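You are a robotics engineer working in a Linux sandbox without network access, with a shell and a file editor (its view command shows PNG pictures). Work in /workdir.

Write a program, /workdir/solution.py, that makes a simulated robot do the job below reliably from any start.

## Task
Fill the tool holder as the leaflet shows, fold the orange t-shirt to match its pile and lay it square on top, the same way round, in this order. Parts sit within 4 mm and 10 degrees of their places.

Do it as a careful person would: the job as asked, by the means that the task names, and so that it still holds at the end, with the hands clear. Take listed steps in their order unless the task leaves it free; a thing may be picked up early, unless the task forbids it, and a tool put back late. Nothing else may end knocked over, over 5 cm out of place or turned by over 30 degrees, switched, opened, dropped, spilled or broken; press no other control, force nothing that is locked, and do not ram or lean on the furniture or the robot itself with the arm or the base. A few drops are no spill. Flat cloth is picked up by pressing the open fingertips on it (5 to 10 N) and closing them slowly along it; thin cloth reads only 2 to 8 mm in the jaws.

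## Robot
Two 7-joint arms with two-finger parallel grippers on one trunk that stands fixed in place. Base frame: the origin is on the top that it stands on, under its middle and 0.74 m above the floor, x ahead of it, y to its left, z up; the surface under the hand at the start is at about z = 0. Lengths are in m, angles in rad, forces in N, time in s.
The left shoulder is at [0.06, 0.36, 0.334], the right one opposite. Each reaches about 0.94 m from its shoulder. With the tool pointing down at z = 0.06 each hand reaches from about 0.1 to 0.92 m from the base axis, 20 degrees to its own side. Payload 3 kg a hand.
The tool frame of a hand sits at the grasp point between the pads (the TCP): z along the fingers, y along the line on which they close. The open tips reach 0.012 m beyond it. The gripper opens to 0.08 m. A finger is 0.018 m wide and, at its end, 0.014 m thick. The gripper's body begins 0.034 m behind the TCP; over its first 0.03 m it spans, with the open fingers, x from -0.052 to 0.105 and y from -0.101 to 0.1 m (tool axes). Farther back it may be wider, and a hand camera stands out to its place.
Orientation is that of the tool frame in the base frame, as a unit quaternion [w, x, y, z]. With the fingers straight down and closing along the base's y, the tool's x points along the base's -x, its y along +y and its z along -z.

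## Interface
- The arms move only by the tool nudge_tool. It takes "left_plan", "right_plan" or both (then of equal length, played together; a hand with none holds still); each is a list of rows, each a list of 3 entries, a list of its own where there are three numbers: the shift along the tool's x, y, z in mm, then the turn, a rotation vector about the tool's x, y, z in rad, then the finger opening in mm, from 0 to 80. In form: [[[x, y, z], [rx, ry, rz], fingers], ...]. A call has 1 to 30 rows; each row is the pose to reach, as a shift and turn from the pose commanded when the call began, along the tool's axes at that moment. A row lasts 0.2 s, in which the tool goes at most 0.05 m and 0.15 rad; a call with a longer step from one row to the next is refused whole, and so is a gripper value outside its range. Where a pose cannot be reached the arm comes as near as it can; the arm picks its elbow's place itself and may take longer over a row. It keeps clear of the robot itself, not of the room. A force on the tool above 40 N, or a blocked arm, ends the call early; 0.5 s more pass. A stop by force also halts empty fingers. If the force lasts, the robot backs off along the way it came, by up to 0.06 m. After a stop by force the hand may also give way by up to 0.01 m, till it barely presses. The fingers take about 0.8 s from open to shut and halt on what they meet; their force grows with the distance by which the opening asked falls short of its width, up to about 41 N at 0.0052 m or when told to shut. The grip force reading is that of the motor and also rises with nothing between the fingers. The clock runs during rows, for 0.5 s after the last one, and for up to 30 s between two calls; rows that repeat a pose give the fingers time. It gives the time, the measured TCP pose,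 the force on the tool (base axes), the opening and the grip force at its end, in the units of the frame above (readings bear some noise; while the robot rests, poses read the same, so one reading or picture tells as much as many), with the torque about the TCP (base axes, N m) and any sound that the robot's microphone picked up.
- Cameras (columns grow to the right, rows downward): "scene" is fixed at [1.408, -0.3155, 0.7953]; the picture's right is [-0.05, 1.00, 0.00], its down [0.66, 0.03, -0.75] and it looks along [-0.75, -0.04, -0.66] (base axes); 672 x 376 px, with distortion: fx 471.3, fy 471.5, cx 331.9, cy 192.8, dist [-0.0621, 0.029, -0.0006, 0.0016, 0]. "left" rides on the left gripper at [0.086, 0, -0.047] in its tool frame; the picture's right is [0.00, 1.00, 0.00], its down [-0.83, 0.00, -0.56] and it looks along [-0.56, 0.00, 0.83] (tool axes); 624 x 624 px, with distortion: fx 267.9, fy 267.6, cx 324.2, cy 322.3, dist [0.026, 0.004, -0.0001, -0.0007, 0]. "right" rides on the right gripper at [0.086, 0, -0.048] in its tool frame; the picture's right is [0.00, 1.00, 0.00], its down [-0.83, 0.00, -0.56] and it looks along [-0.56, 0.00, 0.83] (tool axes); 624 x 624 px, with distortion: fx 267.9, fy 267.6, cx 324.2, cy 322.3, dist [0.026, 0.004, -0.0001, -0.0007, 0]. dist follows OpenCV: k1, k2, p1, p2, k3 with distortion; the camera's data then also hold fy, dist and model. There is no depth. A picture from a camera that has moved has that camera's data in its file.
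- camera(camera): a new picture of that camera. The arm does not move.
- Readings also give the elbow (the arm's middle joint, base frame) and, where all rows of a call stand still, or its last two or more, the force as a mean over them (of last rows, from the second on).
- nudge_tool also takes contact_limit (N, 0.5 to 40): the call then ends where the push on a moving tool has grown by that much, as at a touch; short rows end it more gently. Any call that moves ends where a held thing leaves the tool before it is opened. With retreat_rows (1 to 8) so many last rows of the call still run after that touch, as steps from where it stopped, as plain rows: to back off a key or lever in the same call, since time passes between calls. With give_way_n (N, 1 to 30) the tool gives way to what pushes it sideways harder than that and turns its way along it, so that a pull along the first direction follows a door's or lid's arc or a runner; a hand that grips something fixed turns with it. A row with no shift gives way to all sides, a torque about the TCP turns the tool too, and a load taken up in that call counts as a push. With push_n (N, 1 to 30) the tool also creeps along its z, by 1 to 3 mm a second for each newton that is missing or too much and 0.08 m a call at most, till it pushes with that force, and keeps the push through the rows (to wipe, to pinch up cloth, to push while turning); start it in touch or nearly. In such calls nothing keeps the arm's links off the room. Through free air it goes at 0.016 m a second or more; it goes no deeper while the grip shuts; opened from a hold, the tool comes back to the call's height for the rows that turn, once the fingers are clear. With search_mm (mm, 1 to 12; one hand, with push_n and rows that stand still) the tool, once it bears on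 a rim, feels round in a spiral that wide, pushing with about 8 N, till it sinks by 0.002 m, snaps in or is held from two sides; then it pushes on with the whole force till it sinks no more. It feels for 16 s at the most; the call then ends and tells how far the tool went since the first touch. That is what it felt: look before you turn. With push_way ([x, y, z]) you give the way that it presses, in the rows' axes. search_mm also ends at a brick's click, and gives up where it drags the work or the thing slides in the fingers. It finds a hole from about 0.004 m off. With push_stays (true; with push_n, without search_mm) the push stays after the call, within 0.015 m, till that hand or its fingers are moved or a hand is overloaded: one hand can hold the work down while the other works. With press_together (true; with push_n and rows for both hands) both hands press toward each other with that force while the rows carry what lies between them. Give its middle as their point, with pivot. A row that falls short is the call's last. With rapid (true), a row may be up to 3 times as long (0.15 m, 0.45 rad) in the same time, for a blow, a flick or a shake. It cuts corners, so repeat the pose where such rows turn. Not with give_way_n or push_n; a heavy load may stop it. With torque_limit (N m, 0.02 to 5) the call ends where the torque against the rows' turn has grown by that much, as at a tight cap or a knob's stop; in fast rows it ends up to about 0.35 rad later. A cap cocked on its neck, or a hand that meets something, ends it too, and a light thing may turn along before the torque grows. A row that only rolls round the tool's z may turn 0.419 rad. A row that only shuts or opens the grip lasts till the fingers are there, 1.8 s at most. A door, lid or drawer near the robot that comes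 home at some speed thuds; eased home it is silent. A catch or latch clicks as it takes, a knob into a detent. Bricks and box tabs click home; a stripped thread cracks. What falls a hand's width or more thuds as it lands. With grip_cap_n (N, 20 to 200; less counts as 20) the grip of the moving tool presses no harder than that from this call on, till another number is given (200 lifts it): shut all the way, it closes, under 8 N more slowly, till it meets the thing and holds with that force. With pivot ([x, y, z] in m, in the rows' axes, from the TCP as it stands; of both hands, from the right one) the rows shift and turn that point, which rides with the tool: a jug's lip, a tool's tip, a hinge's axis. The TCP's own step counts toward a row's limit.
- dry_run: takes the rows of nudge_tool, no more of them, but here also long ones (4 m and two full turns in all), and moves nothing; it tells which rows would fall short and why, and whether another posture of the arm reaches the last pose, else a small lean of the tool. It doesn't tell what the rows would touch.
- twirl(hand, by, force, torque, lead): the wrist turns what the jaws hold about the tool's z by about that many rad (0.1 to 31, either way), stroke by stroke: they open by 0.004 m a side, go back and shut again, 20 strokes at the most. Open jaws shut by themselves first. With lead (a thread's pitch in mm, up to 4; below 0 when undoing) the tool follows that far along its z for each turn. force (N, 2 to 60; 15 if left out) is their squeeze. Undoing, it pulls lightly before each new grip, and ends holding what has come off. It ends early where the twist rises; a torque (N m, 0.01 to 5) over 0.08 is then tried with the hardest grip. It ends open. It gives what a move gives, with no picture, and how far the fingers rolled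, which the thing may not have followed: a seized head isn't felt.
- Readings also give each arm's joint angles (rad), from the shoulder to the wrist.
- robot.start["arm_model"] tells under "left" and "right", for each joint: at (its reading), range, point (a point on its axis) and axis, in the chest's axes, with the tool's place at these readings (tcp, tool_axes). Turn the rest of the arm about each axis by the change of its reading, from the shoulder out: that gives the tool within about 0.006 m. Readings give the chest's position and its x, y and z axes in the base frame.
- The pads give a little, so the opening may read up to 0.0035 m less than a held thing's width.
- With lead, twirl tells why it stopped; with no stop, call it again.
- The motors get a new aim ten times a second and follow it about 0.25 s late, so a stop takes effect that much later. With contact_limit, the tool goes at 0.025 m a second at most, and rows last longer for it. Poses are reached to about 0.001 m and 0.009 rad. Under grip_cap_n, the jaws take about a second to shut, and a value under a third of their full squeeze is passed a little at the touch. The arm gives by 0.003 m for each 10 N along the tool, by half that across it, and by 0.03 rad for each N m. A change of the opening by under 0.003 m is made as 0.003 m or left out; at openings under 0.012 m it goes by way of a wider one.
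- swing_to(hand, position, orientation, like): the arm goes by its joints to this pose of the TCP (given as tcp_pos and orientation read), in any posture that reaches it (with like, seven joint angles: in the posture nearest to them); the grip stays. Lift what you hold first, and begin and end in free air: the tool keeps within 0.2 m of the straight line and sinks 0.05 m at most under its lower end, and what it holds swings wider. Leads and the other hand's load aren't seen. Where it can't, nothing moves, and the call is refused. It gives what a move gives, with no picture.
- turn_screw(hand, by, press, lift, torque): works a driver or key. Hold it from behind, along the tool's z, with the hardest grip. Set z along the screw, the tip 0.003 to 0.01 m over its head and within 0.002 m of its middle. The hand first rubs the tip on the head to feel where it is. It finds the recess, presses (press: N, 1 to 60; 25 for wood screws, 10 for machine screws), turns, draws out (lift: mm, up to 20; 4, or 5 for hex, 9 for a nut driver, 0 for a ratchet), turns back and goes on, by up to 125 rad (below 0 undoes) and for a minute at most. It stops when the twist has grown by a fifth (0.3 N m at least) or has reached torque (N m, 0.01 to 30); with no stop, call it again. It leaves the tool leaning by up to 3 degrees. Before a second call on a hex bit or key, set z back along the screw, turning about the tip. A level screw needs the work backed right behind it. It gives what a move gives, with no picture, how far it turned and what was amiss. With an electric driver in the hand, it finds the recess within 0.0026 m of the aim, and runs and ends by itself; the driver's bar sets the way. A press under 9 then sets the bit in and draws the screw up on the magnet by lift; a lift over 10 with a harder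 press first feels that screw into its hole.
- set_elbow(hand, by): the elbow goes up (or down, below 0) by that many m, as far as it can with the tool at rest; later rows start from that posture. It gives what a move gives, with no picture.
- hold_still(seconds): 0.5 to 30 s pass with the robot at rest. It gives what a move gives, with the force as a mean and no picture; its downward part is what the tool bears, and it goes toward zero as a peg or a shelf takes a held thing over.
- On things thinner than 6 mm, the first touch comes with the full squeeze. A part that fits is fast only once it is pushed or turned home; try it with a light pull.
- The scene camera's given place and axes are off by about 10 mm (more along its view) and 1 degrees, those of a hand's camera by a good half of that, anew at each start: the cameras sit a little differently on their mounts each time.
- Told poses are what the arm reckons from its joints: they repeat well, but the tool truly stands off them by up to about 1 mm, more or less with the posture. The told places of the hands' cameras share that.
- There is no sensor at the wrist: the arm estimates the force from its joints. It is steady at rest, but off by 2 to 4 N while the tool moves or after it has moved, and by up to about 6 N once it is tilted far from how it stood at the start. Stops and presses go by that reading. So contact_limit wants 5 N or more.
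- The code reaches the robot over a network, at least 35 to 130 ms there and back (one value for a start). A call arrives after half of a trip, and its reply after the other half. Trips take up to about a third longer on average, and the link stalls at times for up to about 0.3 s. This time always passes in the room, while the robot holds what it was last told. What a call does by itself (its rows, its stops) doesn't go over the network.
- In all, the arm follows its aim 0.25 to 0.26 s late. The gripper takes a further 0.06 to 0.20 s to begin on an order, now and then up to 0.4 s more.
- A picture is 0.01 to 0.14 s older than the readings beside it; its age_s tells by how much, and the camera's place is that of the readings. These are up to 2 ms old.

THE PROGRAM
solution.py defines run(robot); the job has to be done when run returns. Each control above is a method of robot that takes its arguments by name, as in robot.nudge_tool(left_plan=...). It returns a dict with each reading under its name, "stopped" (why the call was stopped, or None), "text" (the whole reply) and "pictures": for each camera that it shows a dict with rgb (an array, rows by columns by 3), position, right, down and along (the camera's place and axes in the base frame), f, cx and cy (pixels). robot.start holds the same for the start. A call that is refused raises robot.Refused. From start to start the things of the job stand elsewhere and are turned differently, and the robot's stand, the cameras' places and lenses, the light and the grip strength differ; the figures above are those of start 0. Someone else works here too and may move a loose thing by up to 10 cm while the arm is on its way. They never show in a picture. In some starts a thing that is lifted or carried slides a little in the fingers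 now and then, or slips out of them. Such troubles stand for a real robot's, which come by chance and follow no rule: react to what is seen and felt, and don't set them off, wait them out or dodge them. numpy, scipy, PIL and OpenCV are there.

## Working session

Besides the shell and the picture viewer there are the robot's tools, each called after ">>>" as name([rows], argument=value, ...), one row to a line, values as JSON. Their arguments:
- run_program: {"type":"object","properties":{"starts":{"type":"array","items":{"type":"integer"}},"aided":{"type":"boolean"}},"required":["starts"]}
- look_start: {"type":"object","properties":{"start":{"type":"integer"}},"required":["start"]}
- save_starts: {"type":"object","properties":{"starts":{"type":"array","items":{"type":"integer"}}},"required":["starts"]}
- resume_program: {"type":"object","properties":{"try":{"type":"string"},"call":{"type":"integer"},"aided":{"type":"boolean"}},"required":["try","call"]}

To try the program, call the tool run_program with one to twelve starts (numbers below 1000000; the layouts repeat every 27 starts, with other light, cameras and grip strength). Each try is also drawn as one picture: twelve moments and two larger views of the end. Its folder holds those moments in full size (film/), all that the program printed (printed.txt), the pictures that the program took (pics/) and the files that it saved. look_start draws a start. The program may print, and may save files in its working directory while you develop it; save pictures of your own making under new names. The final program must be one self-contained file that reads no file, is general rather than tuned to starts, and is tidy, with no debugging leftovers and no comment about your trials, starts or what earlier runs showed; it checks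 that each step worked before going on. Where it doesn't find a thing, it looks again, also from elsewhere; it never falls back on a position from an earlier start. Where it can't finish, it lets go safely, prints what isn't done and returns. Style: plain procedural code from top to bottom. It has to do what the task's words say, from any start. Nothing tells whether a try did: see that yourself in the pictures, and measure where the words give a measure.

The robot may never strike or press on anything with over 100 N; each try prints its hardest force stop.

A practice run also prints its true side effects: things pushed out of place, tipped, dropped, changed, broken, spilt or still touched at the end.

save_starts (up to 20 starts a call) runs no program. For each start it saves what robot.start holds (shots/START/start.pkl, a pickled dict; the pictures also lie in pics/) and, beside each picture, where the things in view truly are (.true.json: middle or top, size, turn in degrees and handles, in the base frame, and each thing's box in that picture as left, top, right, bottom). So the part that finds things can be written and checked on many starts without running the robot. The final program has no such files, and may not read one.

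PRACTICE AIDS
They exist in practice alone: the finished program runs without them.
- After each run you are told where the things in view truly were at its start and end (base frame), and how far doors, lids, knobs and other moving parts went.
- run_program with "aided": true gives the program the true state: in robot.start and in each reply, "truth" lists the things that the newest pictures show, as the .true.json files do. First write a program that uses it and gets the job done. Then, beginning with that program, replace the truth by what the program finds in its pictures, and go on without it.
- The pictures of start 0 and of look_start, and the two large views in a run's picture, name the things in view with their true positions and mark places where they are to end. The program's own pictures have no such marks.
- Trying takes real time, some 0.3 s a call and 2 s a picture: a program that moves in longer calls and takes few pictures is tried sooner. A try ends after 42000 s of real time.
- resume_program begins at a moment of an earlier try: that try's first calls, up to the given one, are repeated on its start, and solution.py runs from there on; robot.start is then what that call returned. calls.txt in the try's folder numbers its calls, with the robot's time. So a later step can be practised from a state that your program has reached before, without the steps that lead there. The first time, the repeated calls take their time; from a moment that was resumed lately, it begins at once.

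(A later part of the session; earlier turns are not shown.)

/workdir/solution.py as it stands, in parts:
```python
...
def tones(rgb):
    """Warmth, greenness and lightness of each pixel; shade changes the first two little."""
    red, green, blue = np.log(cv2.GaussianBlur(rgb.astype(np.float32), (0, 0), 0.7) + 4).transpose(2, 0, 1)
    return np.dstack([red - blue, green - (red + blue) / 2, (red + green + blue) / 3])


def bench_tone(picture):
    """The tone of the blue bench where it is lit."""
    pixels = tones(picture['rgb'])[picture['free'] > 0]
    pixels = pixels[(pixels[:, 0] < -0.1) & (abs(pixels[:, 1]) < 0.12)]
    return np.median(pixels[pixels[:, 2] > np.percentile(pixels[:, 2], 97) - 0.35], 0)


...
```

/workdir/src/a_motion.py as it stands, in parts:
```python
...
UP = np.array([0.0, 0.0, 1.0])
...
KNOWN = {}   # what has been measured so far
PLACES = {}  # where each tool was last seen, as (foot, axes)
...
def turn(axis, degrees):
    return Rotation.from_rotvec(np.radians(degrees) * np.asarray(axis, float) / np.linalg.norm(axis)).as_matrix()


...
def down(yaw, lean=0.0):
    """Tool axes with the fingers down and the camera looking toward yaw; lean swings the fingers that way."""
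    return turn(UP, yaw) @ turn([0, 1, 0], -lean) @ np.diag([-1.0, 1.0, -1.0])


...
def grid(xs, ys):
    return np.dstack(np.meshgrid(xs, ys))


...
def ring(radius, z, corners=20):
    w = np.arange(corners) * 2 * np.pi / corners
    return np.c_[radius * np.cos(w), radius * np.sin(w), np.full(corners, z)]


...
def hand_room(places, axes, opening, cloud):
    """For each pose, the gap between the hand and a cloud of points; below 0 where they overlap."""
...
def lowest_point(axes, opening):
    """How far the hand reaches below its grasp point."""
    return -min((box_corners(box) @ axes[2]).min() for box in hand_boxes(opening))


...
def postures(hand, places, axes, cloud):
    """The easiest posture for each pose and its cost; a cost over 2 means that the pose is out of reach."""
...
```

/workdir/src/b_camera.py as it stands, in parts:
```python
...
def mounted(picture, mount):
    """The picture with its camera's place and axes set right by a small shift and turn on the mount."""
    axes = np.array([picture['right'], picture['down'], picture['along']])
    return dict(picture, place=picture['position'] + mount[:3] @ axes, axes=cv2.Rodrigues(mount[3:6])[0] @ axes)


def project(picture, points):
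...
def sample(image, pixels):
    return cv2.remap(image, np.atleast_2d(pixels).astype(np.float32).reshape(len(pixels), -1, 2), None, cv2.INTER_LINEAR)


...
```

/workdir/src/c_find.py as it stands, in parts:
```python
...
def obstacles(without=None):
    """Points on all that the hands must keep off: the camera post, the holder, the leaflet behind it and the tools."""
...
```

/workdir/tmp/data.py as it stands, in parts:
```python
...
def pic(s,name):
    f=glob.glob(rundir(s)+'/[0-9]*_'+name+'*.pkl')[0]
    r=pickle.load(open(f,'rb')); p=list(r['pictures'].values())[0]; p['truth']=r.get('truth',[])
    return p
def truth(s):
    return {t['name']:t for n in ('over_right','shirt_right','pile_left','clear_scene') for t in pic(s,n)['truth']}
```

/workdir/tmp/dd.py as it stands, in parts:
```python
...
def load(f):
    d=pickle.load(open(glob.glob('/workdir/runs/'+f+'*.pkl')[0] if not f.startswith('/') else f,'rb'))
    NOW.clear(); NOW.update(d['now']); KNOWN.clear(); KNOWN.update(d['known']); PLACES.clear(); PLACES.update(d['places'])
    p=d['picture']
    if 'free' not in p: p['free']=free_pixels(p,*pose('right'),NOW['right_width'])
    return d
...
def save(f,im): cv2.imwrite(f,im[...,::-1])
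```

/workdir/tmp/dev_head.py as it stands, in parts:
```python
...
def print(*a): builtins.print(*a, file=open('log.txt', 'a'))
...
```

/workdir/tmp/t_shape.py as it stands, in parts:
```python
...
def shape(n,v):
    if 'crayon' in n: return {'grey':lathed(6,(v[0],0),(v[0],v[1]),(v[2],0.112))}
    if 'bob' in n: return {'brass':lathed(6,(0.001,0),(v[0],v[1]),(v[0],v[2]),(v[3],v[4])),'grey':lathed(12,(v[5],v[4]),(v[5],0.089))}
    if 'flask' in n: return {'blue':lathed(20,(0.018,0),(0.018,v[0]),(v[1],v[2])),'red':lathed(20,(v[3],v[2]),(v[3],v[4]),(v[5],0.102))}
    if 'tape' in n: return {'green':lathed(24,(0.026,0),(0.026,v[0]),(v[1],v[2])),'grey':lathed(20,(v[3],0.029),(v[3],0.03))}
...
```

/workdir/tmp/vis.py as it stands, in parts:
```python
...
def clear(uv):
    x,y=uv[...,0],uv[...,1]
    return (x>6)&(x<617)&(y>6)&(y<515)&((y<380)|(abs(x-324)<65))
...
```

```bash
cd /workdir; for r in 012 026 027; do echo ==== $r; tail -n 70 runs/${r}_start2/solution.py | awk '/^def (grab|pinch|run|fold)/{p=1} p'; done; cat tmp/data.py; cat tmp/dd.py
```

```text
==== 012
def pinch(robot, hands, force=7, rate=4):
    for h in hands:
        p, R = pose(h)
        go(robot, {h: [(p - UP * 0.03,)]}, step=0.003, contact_limit=5)
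        show('touch', [h])
        p, R = pose(h)
        w = S['grip'][h]
        ws = [w] * 4 + list(np.arange(w - rate, 3, -rate)) + [0] * 4
        play(robot, {h: [(p, R, x) for x in ws]}, push_n=force, push_way=(R.T @ -UP).tolist())
        show('pinch', [h])

H2 = ('left', 'right')

def grab(robot, spots, w=32, z=0.0125, hover=0.03, keep=1.0):
    """spots: {hand: (edge point, outward unit vector, R, bite)}; inner finger stays (keep=1)."""
    ways = {h: [(e - o * (bite - w / 2000) + UP * hover, R, w)] for h, (e, o, R, bite) in spots.items()}
    go(robot, ways, step=0.045, turn=0.14)
    paths = {}
    for h, (e, o, R, bite) in spots.items():
        c = e - o * (bite - w / 2000)
        zz = z[h] if isinstance(z, dict) else z
        paths[h] = [(c + UP * (zz + dz), R, w) for dz in (0.008, 0.003, 0, 0)]
        paths[h] += [(c - o * keep * (w - x) / 2000 + UP * zz, R, x) for x in list(np.arange(w - 5, 3, -5)) + [0, 0, 0]]
    play(robot, paths)
    show('grab', list(spots))

def run(robot):
    note(robot.start)
    S['grip'] = {'left': 40, 'right': 40}
    vc = -0.345
    R = {'left': down(-45, 8), 'right': down(135, 8)}
    V = {'left': vc + 0.078, 'right': vc - 0.078}
    swing(robot, 'left', B(0.41, -0.25, 0.12), R['left'], [0.6, 0.5, 0, 2.4, 0, 0.1, -0.2])
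    swing(robot, 'right', B(0.41, -0.44, 0.12), R['right'], [0.6, 0.8, 0, 1.7, 0, 0.7, -1.8])
    grab(robot, {h: (B(0.419, V[h]), EU, R[h], 0.028) for h in H2}, w=38, z=0.0145)
    u0 = 0.391; s = 0.10
    go(robot, {h: [(B(u0 + 0.005, V[h], 0.028),), (B(u0 + s, V[h], 0.03),)] for h in H2}, step=0.02)
    u1 = -0.066 + s + 0.028
    m, d = (u0 + s + u1) / 2, (u0 + s - u1) / 2
    paths = {h: [(B(m + d * np.cos(a), V[h], 0.03 + 0.005 * a / np.pi + 0.62 * d * np.sin(a)), rot(EV, 15 * min(1, a / 2)) @ R[h], 0) for a in np.linspace(0, np.pi, 22)[1:]] for h in H2}
    play(robot, {h: p[:14] for h, p in paths.items()})
    snap(robot, 'left', 'mid'); snap(robot, 'right', 'mid'); t = shirt_truth()
    dv = np.dot(t['neck'], EV) - vc; du = np.dot(t['neck'], EU) - 0.004 + 0.028 - u1
    print('correct', du, dv)
    play(robot, {h: [(q + B(du, dv) * min(1, (i + 1) / 4), Rq, w) for i, (q, Rq, w) in enumerate(p[14:])] for h, p in paths.items()})
    show('end'); snap(robot, 'scene', 'end'); shirt_truth()
    play(robot, {h: [(B(u1 + du - y, V[h] + dv, 0.035 + z), paths[h][-1][1], w) for z, y, w in ((0, 0, 0), (0.002, 0, 15), (0.002, 0.005, 25), (0.002, 0.015, 25), (0.002, 0.025, 25), (0.01, 0.03, 25), (0.03, 0.03, 40), (0.06, 0.01, 40))] for h in H2})
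    go(robot, {'left': [(B(0.15, -0.22, 0.15),), (B(0.25, -0.27, 0.3), down(-45, -10))], 'right': [(B(0.15, -0.5, 0.15), down(90)), (B(0.2, -0.55, 0.25), down(45, -34))]}, step=0.045, turn=0.14)
    snap(robot, 'scene', 'done'); snap(robot, 'left', 'top'); snap(robot, 'right', 'top'); shirt_truth()
==== 026
def run(robot):
    here(robot, left=70, right=70)
    W = 56
    R = {'left': down(225), 'right': down(45)}
    e = -0.452
    C = {'left': B(0.247, e + W / 2000 - 0.004), 'right': B(0.083, e + W / 2000 - 0.004)}
    go(robot, {'left': [(B(0.35, -0.2, 0.25),)]}, step=0.045)
    aim(robot, 'right', C['right'] + UP * 0.1, R['right'])
    aim(robot, 'left', C['left'] + UP * 0.1 + EU * 0.04, R['left'])
    go(robot, {h: [(C[h] + UP * 0.045, None, W)] for h in H2})
    go(robot, {h: [(C[h] + UP * 0.018,)] for h in H2}, step=0.008)
    show('touch'); snap(robot, 'right', 'b')
    play(robot, {h: [(C[h] + UP * 0.018 + EV * (W - max(w, 12)) / 2000, R[h], w) for w in list(range(W - 6, 7, -6)) + [0, 0, 0]] for h in H2})
    show('shut'); snap(robot, 'right', 'd'); snap(robot, 'left', 'd')
    C = {h: C[h] + EV * (W - 12) / 2000 + EU * (0.003 if h == 'left' else -0.003) for h in H2}
    d = 0.16
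    paths = {h: [(C[h] + B(0.07 * (a / np.pi), d - d * np.cos(a), 0.03 + 0.06 * a / np.pi + 0.62 * d * np.sin(a)), R[h], 0) for a in np.linspace(0, np.pi, 19)] for h in H2}
    play(robot, {h: p[:10] for h, p in paths.items()})
    snap(robot, 'right', 'e'); snap(robot, 'left', 'e'); snap(robot, 'scene', 'e'); shirt_truth()
    play(robot, {h: p[10:] for h, p in paths.items()})
    show('over'); snap(robot, 'right', 'f'); snap(robot, 'left', 'f'); snap(robot, 'scene', 'f'); shirt_truth()
==== 027
def run(robot):
    here(robot, left=0, right=0)
    R = {'left': down(225), 'right': down(45)}
    U = {'left': 0.32, 'right': 0.15}
    rows_ = [(-0.075, 0.092, 7, 0), (-0.06, 0.092, 14, 0), (-0.045, 0.088, 19, 0), (-0.03, 0.08, 23, 0), (-0.03, 0.075, 23, 0)]
    play(robot, {h: [(B(U[h], v, z), rot(EU, a) @ R[h], w) for v, z, a, w in rows_] for h in H2})
    show('on'); snap(robot, 'right', 'g'); snap(robot, 'left', 'g'); shirt_truth()
    rows_ = [(-0.03, 0.075, 23, 15), (-0.027, 0.075, 24, 28), (-0.018, 0.075, 26, 30), (-0.008, 0.076, 29, 30), (0.002, 0.077, 32, 30), (0.012, 0.078, 35, 30), (0.02, 0.08, 37, 30)]
    play(robot, {h: [(B(U[h], v, z), rot(EU, a) @ R[h], w) for v, z, a, w in rows_] for h in H2})
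    show('swept'); snap(robot, 'right', 'h'); snap(robot, 'left', 'h'); shirt_truth(); pile_truth()
    go(robot, {h: [(B(U[h], 0.015, 0.12),), (B(U[h] + (0.1 if h == 'left' else 0), -0.12, 0.22), R[h], 80)] for h in H2}, step=0.04)
    aim(robot, 'left', B(0.6, 0.0, 0.16), down(-150, 15))
    go(robot, {'right': [(B(0.23, -0.05, 0.28), down(135, -15))]}, step=0.045, turn=0.14)
    snap(robot, 'right', 'pile'); snap(robot, 'scene', 'i'); shirt_truth(); pile_truth()
import glob,pickle,numpy as np,os
def rundir(s):
    return [d for d in glob.glob('/workdir/runs/01[567]_start%d'%s)][0]
def pic(s,name):
    f=glob.glob(rundir(s)+'/[0-9]*_'+name+'*.pkl')[0]
    r=pickle.load(open(f,'rb')); p=list(r['pictures'].values())[0]; p['truth']=r.get('truth',[])
    return p
def truth(s):
    return {t['name']:t for n in ('over_right','shirt_right','pile_left','clear_scene') for t in pic(s,n)['truth']}
import sys,glob,pickle,time; sys.path.insert(0,'/workdir/tmp')
exec(''.join(open(f).read() for f in sorted(glob.glob('/workdir/src/[a-y]_*.py'))))
np.set_printoptions(linewidth=200,suppress=True,precision=4)
def load(f):
    d=pickle.load(open(glob.glob('/workdir/runs/'+f+'*.pkl')[0] if not f.startswith('/') else f,'rb'))
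    NOW.clear(); NOW.update(d['now']); KNOWN.clear(); KNOWN.update(d['known']); PLACES.clear(); PLACES.update(d['places'])
    p=d['picture']
    if 'free' not in p: p['free']=free_pixels(p,*pose('right'),NOW['right_width'])
    return d
def true_thing(name): return next((t for t in NOW['truth'] if t['name']==name),None)
def save(f,im): cv2.imwrite(f,im[...,::-1])
```

View /workdir/runs/027_start2/film.png

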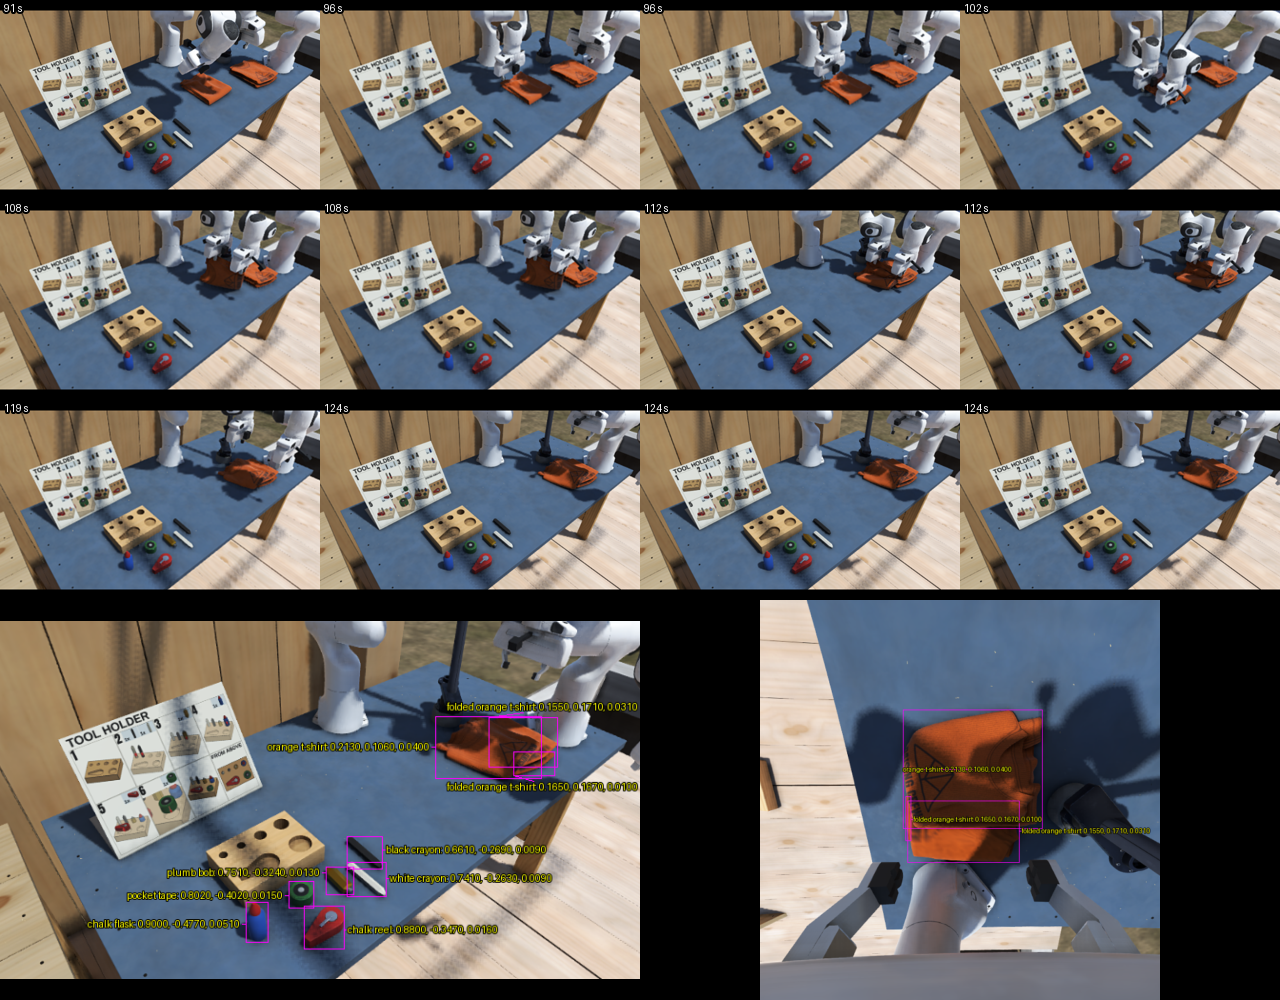

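```bash
cd /workdir; nproc; cat > tmp/t_reach.py <<'E'
from dd import *
import data
d=load('037_start2/00_')
EU=np.array([1,1,0])/2**.5; EV=np.array([-1,1,0])/2**.5
B=lambda u,v,z=0: u*EU+v*EV+z*UP
print(KNOWN['arms']['left']['range'], KNOWN['arms']['left']['point'])
rows=[]
for s in range(26):
    ts=[t for n in ('pile_left','pile_right','clear_scene') for t in data.pic(s,n)['truth'] if t['name'].startswith('folded')]
    ts={round(t['centre'][2],2):t for t in ts}
    out=[]
    for z,t in sorted(ts.items()):
        c=np.array(t['centre']); out+= [c@EU,c@EV,(t['yaw']-45+90)%180-90]
    print(s,np.round(out,3), t.get('size'))
    rows.append(out[-3:])
np.save('tmp/piles.npy',rows)
print(t)
E
python3 tmp/t_reach.py
```

```text
2
[[-2.86234, 2.86234], [-1.72788, 1.72788], [-2.86234, 2.86234], [0.10472, 3.03687], [-2.86234, 2.86234], [-0.57596, 3.12414], [-3.64774, 2.07694]] [[0.06, 0.36, 0.0], [0.06, 0.36, 0.0], [0.1702, 0.3009, 0.2903], [0.2361, 0.2635, 0.2576], [0.5633, 0.0786, 0.1434], [0.5633, 0.0786, 0.1434], [0.6398, 0.0352, 0.0364]]
0 [  0.298   0.003  88.      0.296   0.006 -90.   ] [0.215, 0.244, 0.021]
1 [ 0.23  -0.009 76.     0.228 -0.011 78.   ] [0.215, 0.244, 0.021]
2 [ 0.235  0.001 82.     0.233 -0.001 85.   ] [0.215, 0.244, 0.021]
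3 [ 0.227 -0.023 79.     0.225 -0.027 82.   ] [0.215, 0.244, 0.021]
4 [ 0.235 -0.018 66.     0.233 -0.011 69.   ] [0.215, 0.244, 0.021]
5 [ 0.232 -0.01  73.     0.23  -0.009 75.   ] [0.215, 0.244, 0.021]
6 [  0.223  -0.004 -86.      0.224   0.002 -84.   ] [0.215, 0.244, 0.021]
7 [ 0.233 -0.001 77.     0.231 -0.004 79.   ] [0.215, 0.244, 0.021]
8 [  0.281  -0.078 -90.      0.279  -0.073 -88.   ] [0.215, 0.244, 0.021]
9 [  0.221  -0.028 -78.      0.219  -0.018 -75.   ] [0.215, 0.244, 0.021]
10 [  0.225  -0.025 -84.      0.225  -0.016 -81.   ] [0.215, 0.244, 0.021]
11 [ 0.257  0.006 72.     0.256  0.007 75.   ] [0.215, 0.244, 0.021]
12 [ 0.278  0.005 82.     0.275  0.004 85.   ] [0.215, 0.244, 0.021]
13 [ 0.27  -0.055 87.     0.267 -0.053 89.   ] [0.215, 0.244, 0.021]
14 [  0.26   -0.046 -76.      0.258  -0.036 -73.   ] [0.215, 0.244, 0.021]
15 [  0.238  -0.04  -89.      0.237  -0.035 -87.   ] [0.215, 0.244, 0.021]
16 [  0.238  -0.038 -74.      0.235  -0.029 -71.   ] [0.215, 0.244, 0.021]
17 [ 0.252 -0.041 68.     0.25  -0.035 70.   ] [0.215, 0.244, 0.021]
18 [ 0.229  0.003 67.     0.229  0.008 70.   ] [0.215, 0.244, 0.021]
19 [  0.264  -0.037 -87.      0.264  -0.031 -84.   ] [0.215, 0.244, 0.021]
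20 [ 0.24  -0.046 80.     0.237 -0.049 82.   ] [0.215, 0.244, 0.021]
21 [ 0.222 -0.035 79.     0.221 -0.038 81.   ] [0.215, 0.244, 0.021]
22 [  0.227  -0.006 -87.      0.228   0.001 -84.   ] [0.215, 0.244, 0.021]
23 [ 0.279 -0.027 77.     0.277 -0.03  80.   ] [0.215, 0.244, 0.021]
24 [  0.249  -0.021  89.      0.245  -0.018 -88.   ] [0.215, 0.244, 0.021]
25 [  0.295  -0.09  -90.      0.293  -0.085 -88.   ] [0.215, 0.244, 0.021]
{'name': 'folded orange t-shirt', 'centre': [0.267, 0.147, 0.031], 'size': [0.215, 0.244, 0.021], 'yaw': 137.0, 'tilt': 0, 'foot_top_z': [0.021, 0.041]}
```

```bash
cd /workdir; cat > tmp/t_reach2.py <<'E'
from dd import *
d=load('037_start2/00_')
EU=np.array([1,1,0])/2**.5; EV=np.array([-1,1,0])/2**.5
B=lambda u,v,z=0: u*EU+v*EV+z*UP
piles=np.load('tmp/piles.npy'); piles[:,2]=(piles[:,2])%180-90
KNOWN.pop('holder',None); PLACES.clear()
post=obstacles()
lb=np.vstack([ring(0.08 if z<0.2 else 0.11,z,16) for z in np.arange(0,0.42,0.03)])+[0.06,0.36,0]
def corner(p,a,b):
    R=turn(UP,p[2]); return B(p[0],p[1])+R@B(a,b), R
for name,fam in [('v0',(0,0,0)),('r20',(0,0,20)),('p50',(0,50,0)),('p50r15',(0,50,15)),('p50y30',(30,50,0)),('p50y45',(45,50,0)),('p60y45',(45,60,0)),('p40y45',(45,40,0)),('p50y45r15',(45,50,15)),('p60y60',(60,60,0))]:
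    out=[]
    for s,p in enumerate(piles):
        c,R=corner(p,0.10,0.09)
        # camera on upper side: down(yaw, lean>0) has the camera looking toward yaw and the fingers swung that way
        res=[]
        for flip in (0,1):
            A=R@turn(UP,-fam[0])@turn(EU,fam[2])@(down(225,fam[1]) if not flip else down(45,-fam[1]))
            shorts=np.arange(0,0.16,0.01)
            P=np.array([c-k*R@EV+0.07*UP for k in shorts])
            q,cost=postures('left',P,np.repeat(A[None],len(P),0),post)
            room=hand_room(P,np.repeat(A[None],len(P),0),30,lb)
            ok=(cost<2)&(room>0.01)
            res.append(shorts[ok.argmax()] if ok.any() else 9)
        out.append(res)
    print(name.ljust(10),np.round(np.array(out).T*100).astype(int).tolist(), 'low',round(lowest_point(down(225,fam[1]),30),3),round(lowest_point(down(45,-fam[1]),30),3))
E
time python3 tmp/t_reach2.py
```

```text
v0         [[8, 7, 9, 6, 2, 6, 14, 7, 0, 14, 13, 5, 7, 4, 12, 7, 13, 0, 5, 7, 4, 4, 14, 0, 8, 0], [8, 7, 12, 6, 2, 6, 15, 7, 0, 14, 13, 5, 7, 4, 12, 10, 14, 0, 4, 10, 4, 4, 14, 0, 11, 0]] low 0.012 0.012
r20        [[5, 3, 6, 2, 2, 3, 8, 4, 0, 7, 7, 4, 5, 0, 5, 3, 7, 0, 4, 4, 0, 1, 8, 1, 5, 0], [5, 5, 7, 4, 3, 5, 9, 6, 0, 9, 8, 5, 5, 1, 6, 4, 8, 0, 6, 4, 1, 3, 9, 1, 5, 0]] low 0.012 0.012
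p50        [[0, 0, 1, 0, 0, 0, 8, 0, 0, 9, 7, 0, 0, 0, 6, 2, 9, 0, 0, 1, 0, 0, 8, 0, 4, 0], [0, 0, 2, 0, 0, 0, 8, 0, 0, 10, 7, 0, 0, 0, 6, 2, 9, 0, 0, 1, 0, 0, 8, 0, 4, 0]] low 0.061 0.015
p50r15     [[0, 0, 0, 0, 0, 0, 7, 0, 0, 7, 6, 0, 0, 0, 5, 1, 7, 0, 0, 0, 0, 0, 7, 0, 3, 0], [0, 0, 0, 0, 0, 0, 7, 0, 0, 7, 6, 0, 0, 0, 5, 1, 7, 0, 0, 0, 0, 0, 7, 0, 3, 0]] low 0.061 0.015
p50y30     [[0, 0, 0, 0, 0, 0, 2, 0, 0, 5, 2, 0, 0, 0, 1, 0, 5, 0, 0, 0, 0, 0, 1, 0, 0, 0], [0, 0, 1, 0, 0, 0, 3, 0, 0, 5, 2, 0, 0, 0, 1, 0, 5, 0, 0, 0, 0, 0, 3, 0, 0, 0]] low 0.061 0.015
p50y45     [[0, 0, 0, 0, 0, 0, 1, 0, 0, 2, 0, 0, 0, 0, 0, 0, 1, 0, 0, 0, 0, 0, 1, 0, 0, 0], [0, 0, 0, 0, 0, 0, 2, 0, 0, 3, 1, 0, 0, 0, 0, 0, 2, 0, 0, 0, 0, 0, 3, 0, 0, 0]] low 0.061 0.015
p60y45     [[0, 0, 0, 0, 0, 0, 1, 0, 0, 1, 0, 0, 0, 0, 0, 0, 1, 0, 0, 0, 0, 0, 1, 0, 0, 0], [0, 0, 0, 0, 0, 0, 1, 0, 0, 1, 0, 0, 0, 0, 0, 0, 1, 0, 0, 0, 0, 0, 1, 0, 0, 0]] low 0.077 0.024
p40y45     [[0, 0, 0, 0, 0, 0, 2, 0, 0, 4, 1, 0, 0, 0, 0, 0, 3, 0, 0, 0, 0, 0, 2, 0, 0, 0], [0, 0, 1, 0, 0, 0, 4, 0, 0, 3, 4, 0, 0, 0, 4, 1, 6, 0, 0, 1, 0, 0, 4, 0, 1, 0]] low 0.043 0.015
p50y45r15  [[0, 0, 0, 0, 0, 0, 1, 0, 0, 2, 0, 0, 0, 0, 0, 0, 2, 0, 0, 0, 0, 0, 1, 0, 0, 0], [0, 0, 0, 0, 0, 0, 1, 0, 0, 2, 0, 0, 0, 0, 0, 0, 2, 0, 0, 0, 0, 0, 1, 0, 0, 0]] low 0.061 0.015
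p60y60     [[0, 0, 0, 0, 0, 0, 0, 0, 0, 0, 0, 0, 0, 0, 0, 0, 0, 0, 0, 0, 0, 0, 0, 0, 0, 0], [0, 0, 0, 0, 0, 0, 0, 0, 0, 0, 0, 0, 0, 0, 0, 0, 0, 0, 0, 0, 0, 0, 1, 0, 0, 0]] low 0.077 0.024
real	0m42.310s
user	0m42.318s
sys	0m0.063s
```

```bash
cd /workdir; ls runs/012_start2 runs/027_start2 runs/009_start2 | head -70; cat > tmp/sv.py <<'E'
from dd import *
EU=np.array([1,1,0])/2**.5; EV=np.array([-1,1,0])/2**.5
def B(u,v,z=0.): return np.multiply.outer(u,EU)+np.multiply.outer(v,EV)+np.multiply.outer(z,UP)
def uv(p): p=np.asarray(p); return np.stack([p[...,:2]@EU[:2],p[...,:2]@EV[:2]],-1)
def oldpic(f):
    r=pickle.load(open(glob.glob('/workdir/runs/'+f+'*.pkl')[0],'rb')); p=list(r['pictures'].values())[0]
    p.setdefault('fy',p['f']); return mounted(p,np.zeros(6))
def top(p,u0,u1,v0,v1,z=0.01,res=0.001,lines=True):
    "columns = u, rows = -v"
    g=grid(np.arange(u0,u1,res),np.arange(v1,v0,-res)); im=sample(p['rgb'],project(p,B(g[...,0],g[...,1],z+0*g[...,0]))).copy()
    if lines:
        for u in np.arange(np.ceil(u0*10)/10,u1,0.1):
            x=int((u-u0)/res); im[::6,x]=255; cv2.putText(im,'%.1f'%u,(x+2,12),0,0.4,(255,255,0))
        for v in np.arange(np.ceil(v0*10)/10,v1,0.1):
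            y=min(int((v1-v)/res),len(im)-1); im[y,::6]=255; cv2.putText(im,'%.1f'%v,(2,y-2),0,0.4,(255,255,0))
    return im
def hcat(ims):
    h=max(i.shape[0] for i in ims); return np.hstack([np.pad(i,((0,h-i.shape[0]),(0,4),(0,0))) for i in ims])
def vcat(ims):
    h=max(i.shape[1] for i in ims); return np.vstack([np.pad(i,((0,4),(0,h-i.shape[1]),(0,0))) for i in ims])
E
cat > tmp/a.py <<'E'
from sv import *
import data
f=lambda s,n: mounted(data.pic(s,n),np.zeros(6))
a=top(f(2,'shirt_right'),-0.15,0.5,-0.78,-0.1,0.004,0.0012)
b=top(f(2,'pile_right'),0.05,0.42,-0.2,0.2,0.042)
c=top(oldpic('012_start2/*top_right'),-0.02,0.35,-0.5,-0.2,0.02)
d=top(oldpic('027_start2/*pile_right'),0.05,0.42,-0.25,0.15,0.05)
save('/workdir/tmp/o.png',vcat([hcat([a,cv2.resize(f(2,'shirt_right')['rgb'],(560,560))]),hcat([b,c,d])]))
E
cd tmp; python3 a.py
```

```text
runs/009_start2:
00_slid_scene.pkl
01_top_right.pkl
02_pinch_left.pkl
03_pinch_right.pkl
04_done_scene.pkl
05_top_left.pkl
06_top_right.pkl
calls.txt
film
film.png
pics
printed.txt
solution.py

runs/012_start2:
00_mid_left.pkl
01_mid_right.pkl
02_end_scene.pkl
03_done_scene.pkl
04_top_left.pkl
05_top_right.pkl
calls.txt
film
film.png
pics
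printed.txt
solution.py

runs/027_start2:
00_g_right.pkl
01_g_left.pkl
02_h_right.pkl
03_h_left.pkl
04_pile_right.pkl
05_i_scene.pkl
calls.txt
film
film.png
pics
printed.txt
solution.py
```

View /workdir/tmp/o.png

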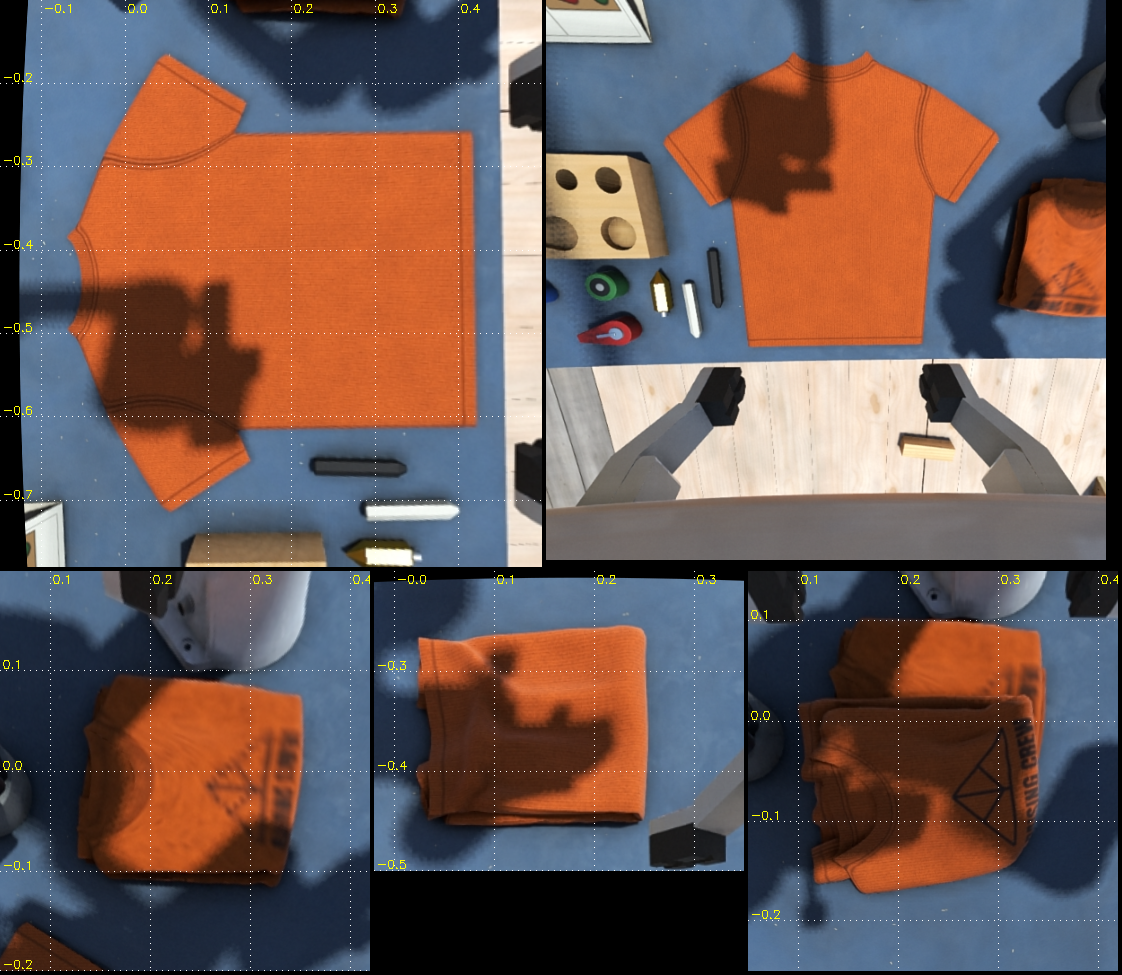

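```bash
cd /workdir; for r in 007 008 009 012 026 027; do echo == $r; grep -E "^(grab|pinch|touch|shut|pressed|slid|end|over|on|swept|folded) " runs/${r}_start2/printed.txt | cut -c1-110; done; cat > tmp/a.py <<'E'
from sv import *
a=top(oldpic('008_start2/*top_right'),-0.15,0.5,-0.75,-0.2,0.006,0.0012)
b=top(oldpic('009_start2/06_top_right'),-0.15,0.5,-0.6,-0.15,0.008,0.0012)
ims=[cv2.resize(oldpic('026_start2/*_'+n)['rgb'],(364,364)) for n in ('d_right','e_right','f_right')]
save('/workdir/tmp/o.png',vcat([hcat([a,b]),hcat(ims)]))
E
cd tmp; python3 a.py
```

```text
== 007
touch left uvz [ 0.4049 -0.2561  0.0147] F [0.9, -2.5, 1.5] w 0.0401 g 0.1 q [0.6, 0.485, -0.031, 2.417, 0.061
pinch left uvz [ 0.4051 -0.2566  0.0145] F [-0.1, 1.0, 5.4] w 0.0036 g 6.0 q [0.602, 0.487, -0.031, 2.414, 0.0
touch right uvz [ 0.0514 -0.1723  0.0168] F [0.0, -1.3, 2.2] w 0.0399 g 0.0 q [0.499, 0.353, 0.564, 2.745, -0.
pinch right uvz [ 0.0521 -0.1723  0.0169] F [-0.7, -1.9, 3.1] w 0.0041 g 7.3 q [0.497, 0.353, 0.564, 2.742, -0
== 008
end left uvz [ 0.4054 -0.3533  0.0246] F [0.4, 1.2, 1.5] w 0.0032 g 5.4 q [0.641, 0.616, -0.04, 2.089, 0.056, 
end right uvz [ 0.0511 -0.4366  0.0246] F [-0.1, -0.5, 0.7] w 0.0039 g 6.8 q [-0.003, 0.284, 0.3, 2.717, -0.51
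== 009
pressed left uvz [ 0.4052 -0.3531  0.0176] F [-0.5, 1.5, 2.7] w 0.0032 g 5.3 q [0.641, 0.634, -0.04, 2.084, 0.
pressed right uvz [ 0.0523 -0.4373  0.019 ] F [0.0, -1.0, 3.1] w 0.0039 g 7.1 q [0.003, 0.307, 0.29, 2.707, -0
slid left uvz [ 0.4057 -0.2845  0.0173] F [2.0, -0.7, 3.1] w 0.0032 g 4.8 q [0.618, 0.52, -0.037, 2.328, 0.063
slid right uvz [ 0.0511 -0.3665  0.0191] F [1.3, -3.6, 4.5] w 0.0039 g 6.8 q [0.089, 0.286, 0.387, 2.777, -0.4
grab left uvz [ 0.4062 -0.5064  0.015 ] F [2.4, 1.0, 2.8] w 0.0041 g 22.2 q [0.67, 0.993, -0.045, 1.372, 0.059
grab right uvz [ 0.0502 -0.5893  0.0155] F [1.6, -4.0, 5.7] w 0.0036 g 22.1 q [-0.192, 0.377, 0.094, 2.594, -0
folded left uvz [ 0.4067 -0.3261  0.0831] F [0.5, 0.1, -1.2] w 0.0401 g 0.1 q [0.654, 0.426, -0.065, 2.218, 0.
folded right uvz [ 0.0499 -0.2434  0.0828] F [-0.1, -0.3, -0.7] w 0.0398 g 0.1 q [0.222, 0.059, 0.71, 2.784, 0
== 012
grab left uvz [ 0.3917 -0.2681  0.0172] F [2.5, 1.0, 3.8] w 0.0039 g 22.1 q [0.658, 0.499, -0.009, 2.45, 0.379
grab right uvz [ 0.3932 -0.4229  0.0175] F [0.8, 1.9, 5.7] w 0.0036 g 14.7 q [0.382, 0.735, 0.182, 1.89, 0.01,
end left uvz [ 0.0591 -0.2647  0.0352] F [2.6, -2.1, 1.6] w 0.0037 g 21.9 q [0.958, 0.534, 0.318, 2.358, 0.515
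end right uvz [ 0.0583 -0.4196  0.0349] F [-0.9, -1.6, 1.3] w 0.0034 g 14.1 q [0.23, 0.192, 0.11, 2.82, -0.012
== 026
touch left uvz [ 0.2474 -0.4282  0.0205] F [1.9, 0.1, 6.3] w 0.0558 g 1.1 q [0.819, 0.761, 0.045, 1.808, -0.06
touch right uvz [ 0.0834 -0.4285  0.0196] F [-1.0, -1.4, 9.4] w 0.0564 g 0.2 q [0.307, 0.29, -0.01, 2.889, -0.
shut left uvz [ 0.2463 -0.4076  0.0203] F [0.0, -0.5, 6.9] w 0.0061 g 17.2 q [0.815, 0.716, 0.051, 1.908, -0.0
shut right uvz [ 0.0839 -0.4067  0.0198] F [2.4, -1.2, 11.8] w 0.007 g 12.7 q [0.454, 0.284, -0.073, 2.915, -0
over left uvz [ 0.3202 -0.0856  0.0904] F [-0.4, -2.7, -0.8] w 0.006 g 16.9 q [0.66, -0.096, 0.056, 3.032, 0.0
over right uvz [ 0.1499 -0.0863  0.0905] F [0.5, 0.2, 1.4] w 0.0065 g 11.2 q [0.613, 0.194, 0.634, 2.651, -0.3
== 027
on left uvz [ 0.3201 -0.0303  0.0743] F [-2.0, -0.1, 2.7] w 0.0058 g 16.2 q [0.632, -0.037, 0.073, 2.939, -0.0
on right uvz [ 0.1505 -0.0299  0.0748] F [2.9, 1.0, 2.3] w 0.0065 g 11.6 q [0.344, 0.469, 0.909, 2.669, -0.01,
swept left uvz [0.3203 0.0198 0.0806] F [0.2, 1.3, 1.5] w 0.0298 g 0.3 q [0.625, -0.021, 0.073, 2.92, -0.059, 
swept right uvz [0.149  0.0196 0.0811] F [1.3, -1.6, 1.7] w 0.0284 g 0.1 q [0.222, 0.742, 1.026, 2.634, -0.056
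```

View /workdir/tmp/o.png

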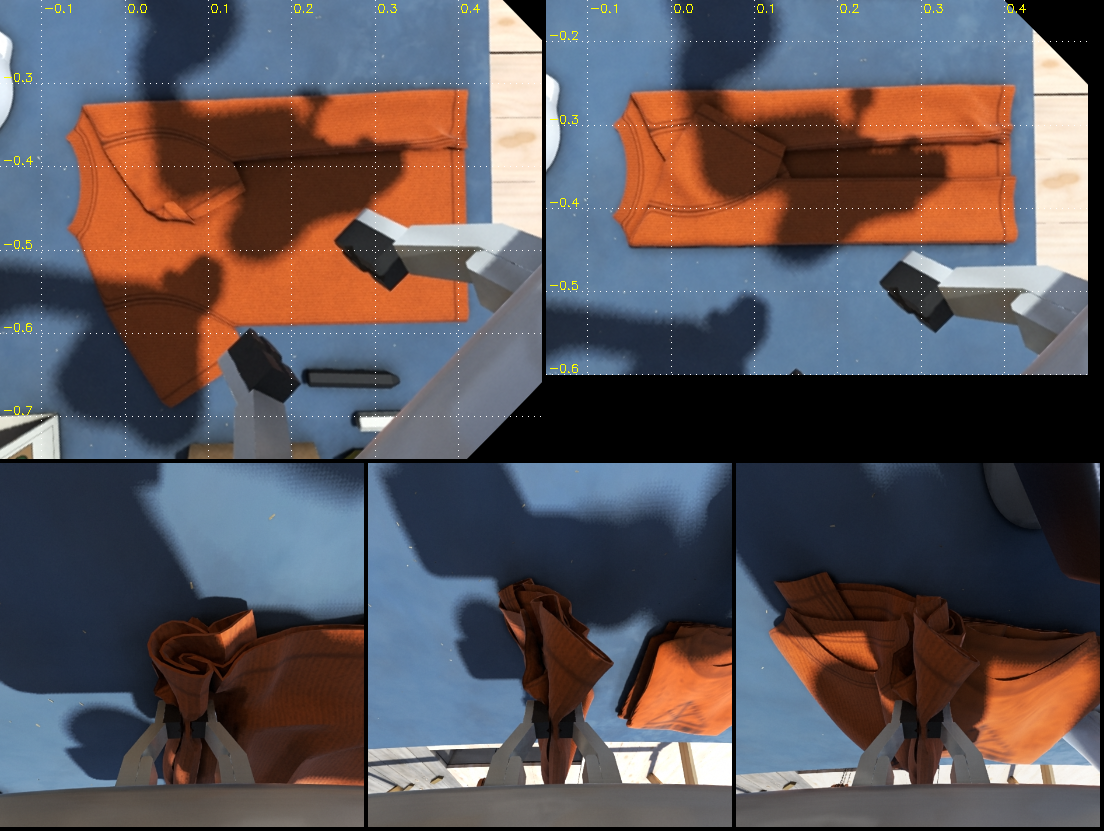

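```bash
cd /workdir; sed -n '/^def run/,$p' tmp/dev_gather.py; cat > tmp/a.py <<'E'
from sv import *
import data
f=lambda s,n: data.pic(s,n)['rgb']
save('/workdir/tmp/o.png',vcat([hcat([f(2,'clear_scene'),cv2.resize(f(2,'pile_left'),(376,376))]),hcat([cv2.resize(f(s,'pile_right'),(350,350)) for s in (16,18,25)])]))
E
cd tmp; python3 a.py
```

```text
def run(robot):
    robot = _wrap(robot)
    NOW.update(robot.start); GRIP.update(left=80, right=80); KNOWN.update(arms=robot.start['arm_model'], mount=np.zeros(6))
    print(find_holder(robot), np.round(KNOWN['holder'], 4), np.round(KNOWN['mount'], 4))
    for name in SEATS:
        try:
            seat_tool(robot, name)
        except RuntimeError as e:
            print(e); break
    rise(robot, 'right', 0.2)
```

View /workdir/tmp/o.png

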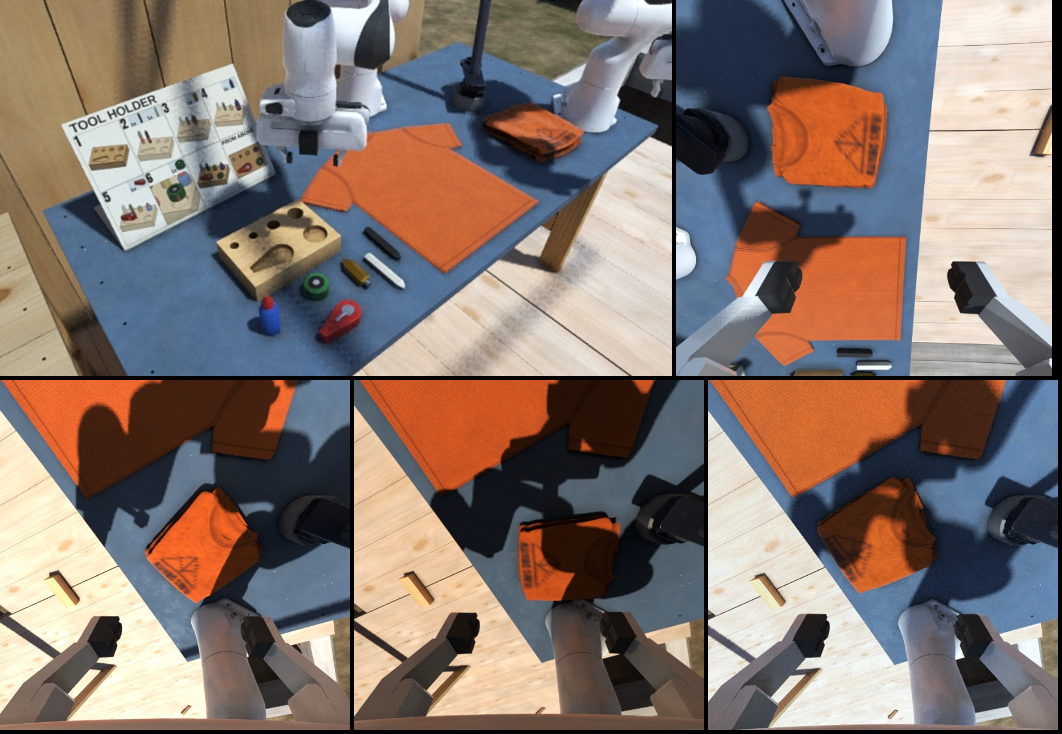

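```bash
cd /workdir; sed -n '/^def run/,$p' runs/017_start20/solution.py; cat > tmp/a.py <<'E'
from sv import *
import data
ims=[]
for s in range(26):
  for n in ('shirt_right','pile_right'):
    p=mounted(data.pic(s,n),np.zeros(6)); p['free']=np.zeros((624,624),np.float32); p['free'][:400]=1
    KNOWN['bench']=bench_tone(p)
    T=tones(p['rgb'])-KNOWN['bench']
    if n=='shirt_right':
        t=data.truth(s)['orange t-shirt']; c=uv(t['centre']); g=grid(np.arange(-.17,.17,.004),np.arange(-.15,.15,.004))+c; z=0.004
    else:
        c=np.load('piles.npy')[s]; g=grid(np.arange(-.07,.04,.002),np.arange(-.07,.07,.002))+c[:2]; z=0.04
    v=sample(T,project(p,B(g[...,0],g[...,1],z+0*g[...,0]))).reshape(-1,3)
    if n=='pile_right' or s%5==0: print(s,n,'warm',np.percentile(v[:,0],[0.5,5,50,99]).round(2),'green',np.percentile(v[:,1],[0.5,50,99.5]).round(2),'light',np.percentile(v[:,2],[1,50,99]).round(1), KNOWN['bench'].round(2))
E
cd tmp; python3 a.py
```

```text
def run(robot):
    note(robot.start)
    P = lambda *a: np.array(a, float)
    swing(robot, 'left', B(0.33, -0.09, 0.33), down(-45, -20), [0.8, 0.0, 0, 2.3, 0, 0.5, 0.0])
    snap(robot, 'left', 'pile')
    swing(robot, 'left', B(0.55, -0.05, 0.3), down(0, 0), [0.0, 0.0, 0, 2.2, 0, 0.9, 0.0])
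    swing(robot, 'right', P(0.68, -0.42, 0.25), down(0), [0, 0.3, 0, 1.8, 0, 1, 0])
    snap(robot, 'right', 'over'); snap(robot, 'scene', 'clear')
    for yaw in (-45, 45, 135):
        go(robot, {'right': [(B(0.135, -0.845, 0.16), down(yaw))]}, step=0.045, turn=0.14)
        snap(robot, 'right', 'holder%d' % yaw)
    for yaw in (135, 45):
        go(robot, {'right': [(P(0.76, -0.33, 0.16), down(yaw, 0))]}, step=0.045, turn=0.14)
        snap(robot, 'right', 'tools%d' % yaw)
    go(robot, {'right': [(P(0.84, -0.40, 0.2), down(0, 20))]}, step=0.045, turn=0.14)
    snap(robot, 'right', 'far')
    go(robot, {'right': [(B(0.25, -0.43, 0.38), down(45, -20))]}, step=0.045, turn=0.14)
    snap(robot, 'right', 'shirt')
    go(robot, {'right': [(B(0.26, -0.1, 0.3), down(110, -10))]}, step=0.045, turn=0.14)
    snap(robot, 'right', 'pile')
0 shirt_right warm [1.64 1.71 1.84 2.03] green [-0.07 -0.02  0.05] light [-1.5 -1.3 -0.1] [-0.3   0.04  4.59]
0 pile_right warm [1.66 1.77 1.91 2.46] green [-0.1   0.03  0.2 ] light [-1.7 -1.4 -0.1] [-0.31  0.04  4.61]
1 pile_right warm [1.6  1.76 1.92 2.22] green [-0.1   0.01  0.06] light [-1.6 -1.3 -0.2] [-0.55  0.01  4.57]
2 pile_right warm [1.72 1.85 2.12 2.2 ] green [-0.1   0.02  0.06] light [-1.2 -0.2 -0.1] [-0.5   0.01  4.73]
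3 pile_right warm [1.72 1.88 2.19 2.41] green [-0.14  0.03  0.09] light [-1.8 -0.2 -0.1] [-0.26  0.03  4.29]
4 pile_right warm [1.65 1.76 1.95 2.54] green [-0.12  0.02  0.19] light [-2.  -1.6 -0.2] [-0.24  0.02  4.58]
5 shirt_right warm [1.54 1.64 1.92 2.05] green [-0.09 -0.01  0.08] light [-1.5 -0.1 -0.1] [-0.23  0.01  4.74]
5 pile_right warm [1.49 1.65 1.92 2.38] green [-0.12  0.03  0.2 ] light [-1.8 -1.5 -0.2] [-0.23  0.01  4.64]
6 pile_right warm [1.69 1.91 2.08 2.18] green [-0.11  0.    0.04] light [-0.8 -0.2 -0.1] [-0.47 -0.04  4.59]
7 pile_right warm [1.5  1.66 1.81 2.16] green [-0.09  0.01  0.05] light [-1.1 -0.9 -0.1] [-0.4   0.01  4.53]
8 pile_right warm [1.76 1.94 2.14 2.34] green [-0.09  0.03  0.15] light [-1.6 -0.6 -0.1] [-0.32  0.02  4.42]
9 pile_right warm [1.71 1.82 2.11 2.37] green [-0.1   0.02  0.15] light [-1.6 -0.3 -0.1] [-0.38  0.01  4.63]
10 shirt_right warm [1.58 1.87 1.94 1.99] green [-0.07 -0.03 -0.02] light [-0.9 -0.1 -0.1] [-0.31  0.02  4.66]
10 pile_right warm [1.49 1.67 1.77 2.12] green [-0.08  0.02  0.06] light [-1.3 -1.  -0.3] [-0.32  0.01  4.63]
11 pile_right warm [1.7  1.88 2.1  2.47] green [-0.1   0.04  0.14] light [-2.  -0.3 -0.2] [-0.35 -0.01  4.7 ]
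12 pile_right warm [1.6  1.72 1.91 2.47] green [-0.11  0.02  0.17] light [-1.9 -1.6 -0.2] [-0.27  0.01  4.56]
13 pile_right warm [1.77 1.94 2.13 2.36] green [-0.09  0.05  0.14] light [-1.6 -0.3 -0.2] [-0.32  0.01  4.76]
14 pile_right warm [1.71 1.78 1.94 2.22] green [-0.09  0.02  0.08] light [-1.5 -1.1 -0.2] [-0.33 -0.02  4.52]
15 shirt_right warm [1.76 1.82 1.94 2.18] green [-0.05  0.    0.07] light [-1.6 -0.2 -0.1] [-0.32  0.01  4.74]
15 pile_right warm [1.51 1.78 1.94 2.4 ] green [-0.11  0.03  0.15] light [-1.9 -1.7 -0.2] [-0.33  0.01  4.69]
16 pile_right warm [1.72 1.86 2.08 2.26] green [-0.1   0.01  0.1 ] light [-1.4 -0.2 -0.1] [-0.34  0.01  4.84]
17 pile_right warm [1.59 1.81 2.05 2.19] green [-0.1   0.01  0.12] light [-1.5 -0.3 -0.1] [-0.22  0.    4.66]
18 pile_right warm [1.57 1.71 1.91 2.5 ] green [-0.14  0.01  0.16] light [-2.  -1.7 -0.1] [-0.27  0.02  4.62]
19 pile_right warm [1.68 1.92 2.14 2.56] green [-0.11  0.07  0.16] light [-1.9 -0.3 -0.2] [-0.25  0.    4.66]
20 shirt_right warm [1.72 1.82 1.95 2.11] green [-0.06 -0.01  0.04] light [-1.4 -0.2 -0.1] [-0.28 -0.02  4.62]
20 pile_right warm [1.79 2.05 2.16 2.23] green [-0.09  0.04  0.08] light [-0.5 -0.2 -0.1] [-0.28 -0.02  4.57]
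21 pile_right warm [1.57 1.78 2.   2.43] green [-0.11  0.03  0.15] light [-2.  -1.7 -0.2] [-0.41  0.03  4.74]
22 pile_right warm [1.67 1.8  2.04 2.42] green [-0.09  0.06  0.16] light [-1.9 -0.5 -0.2] [-0.31 -0.    4.81]
23 pile_right warm [1.71 1.81 2.14 2.48] green [-0.1   0.03  0.16] light [-1.9 -0.3 -0.2] [-0.24  0.03  4.54]
24 pile_right warm [1.58 1.67 1.83 2.18] green [-0.12 -0.01  0.09] light [-1.5 -1.1 -0.2] [-0.48  0.02  4.81]
25 shirt_right warm [1.56 1.62 1.92 1.99] green [-0.12  0.01  0.04] light [-1.3 -0.2 -0.1] [-0.51  0.01  4.84]
25 pile_right warm [1.64 1.76 2.09 2.21] green [-0.11  0.03  0.1 ] light [-1.5 -0.4 -0.2] [-0.52  0.01  4.87]
```

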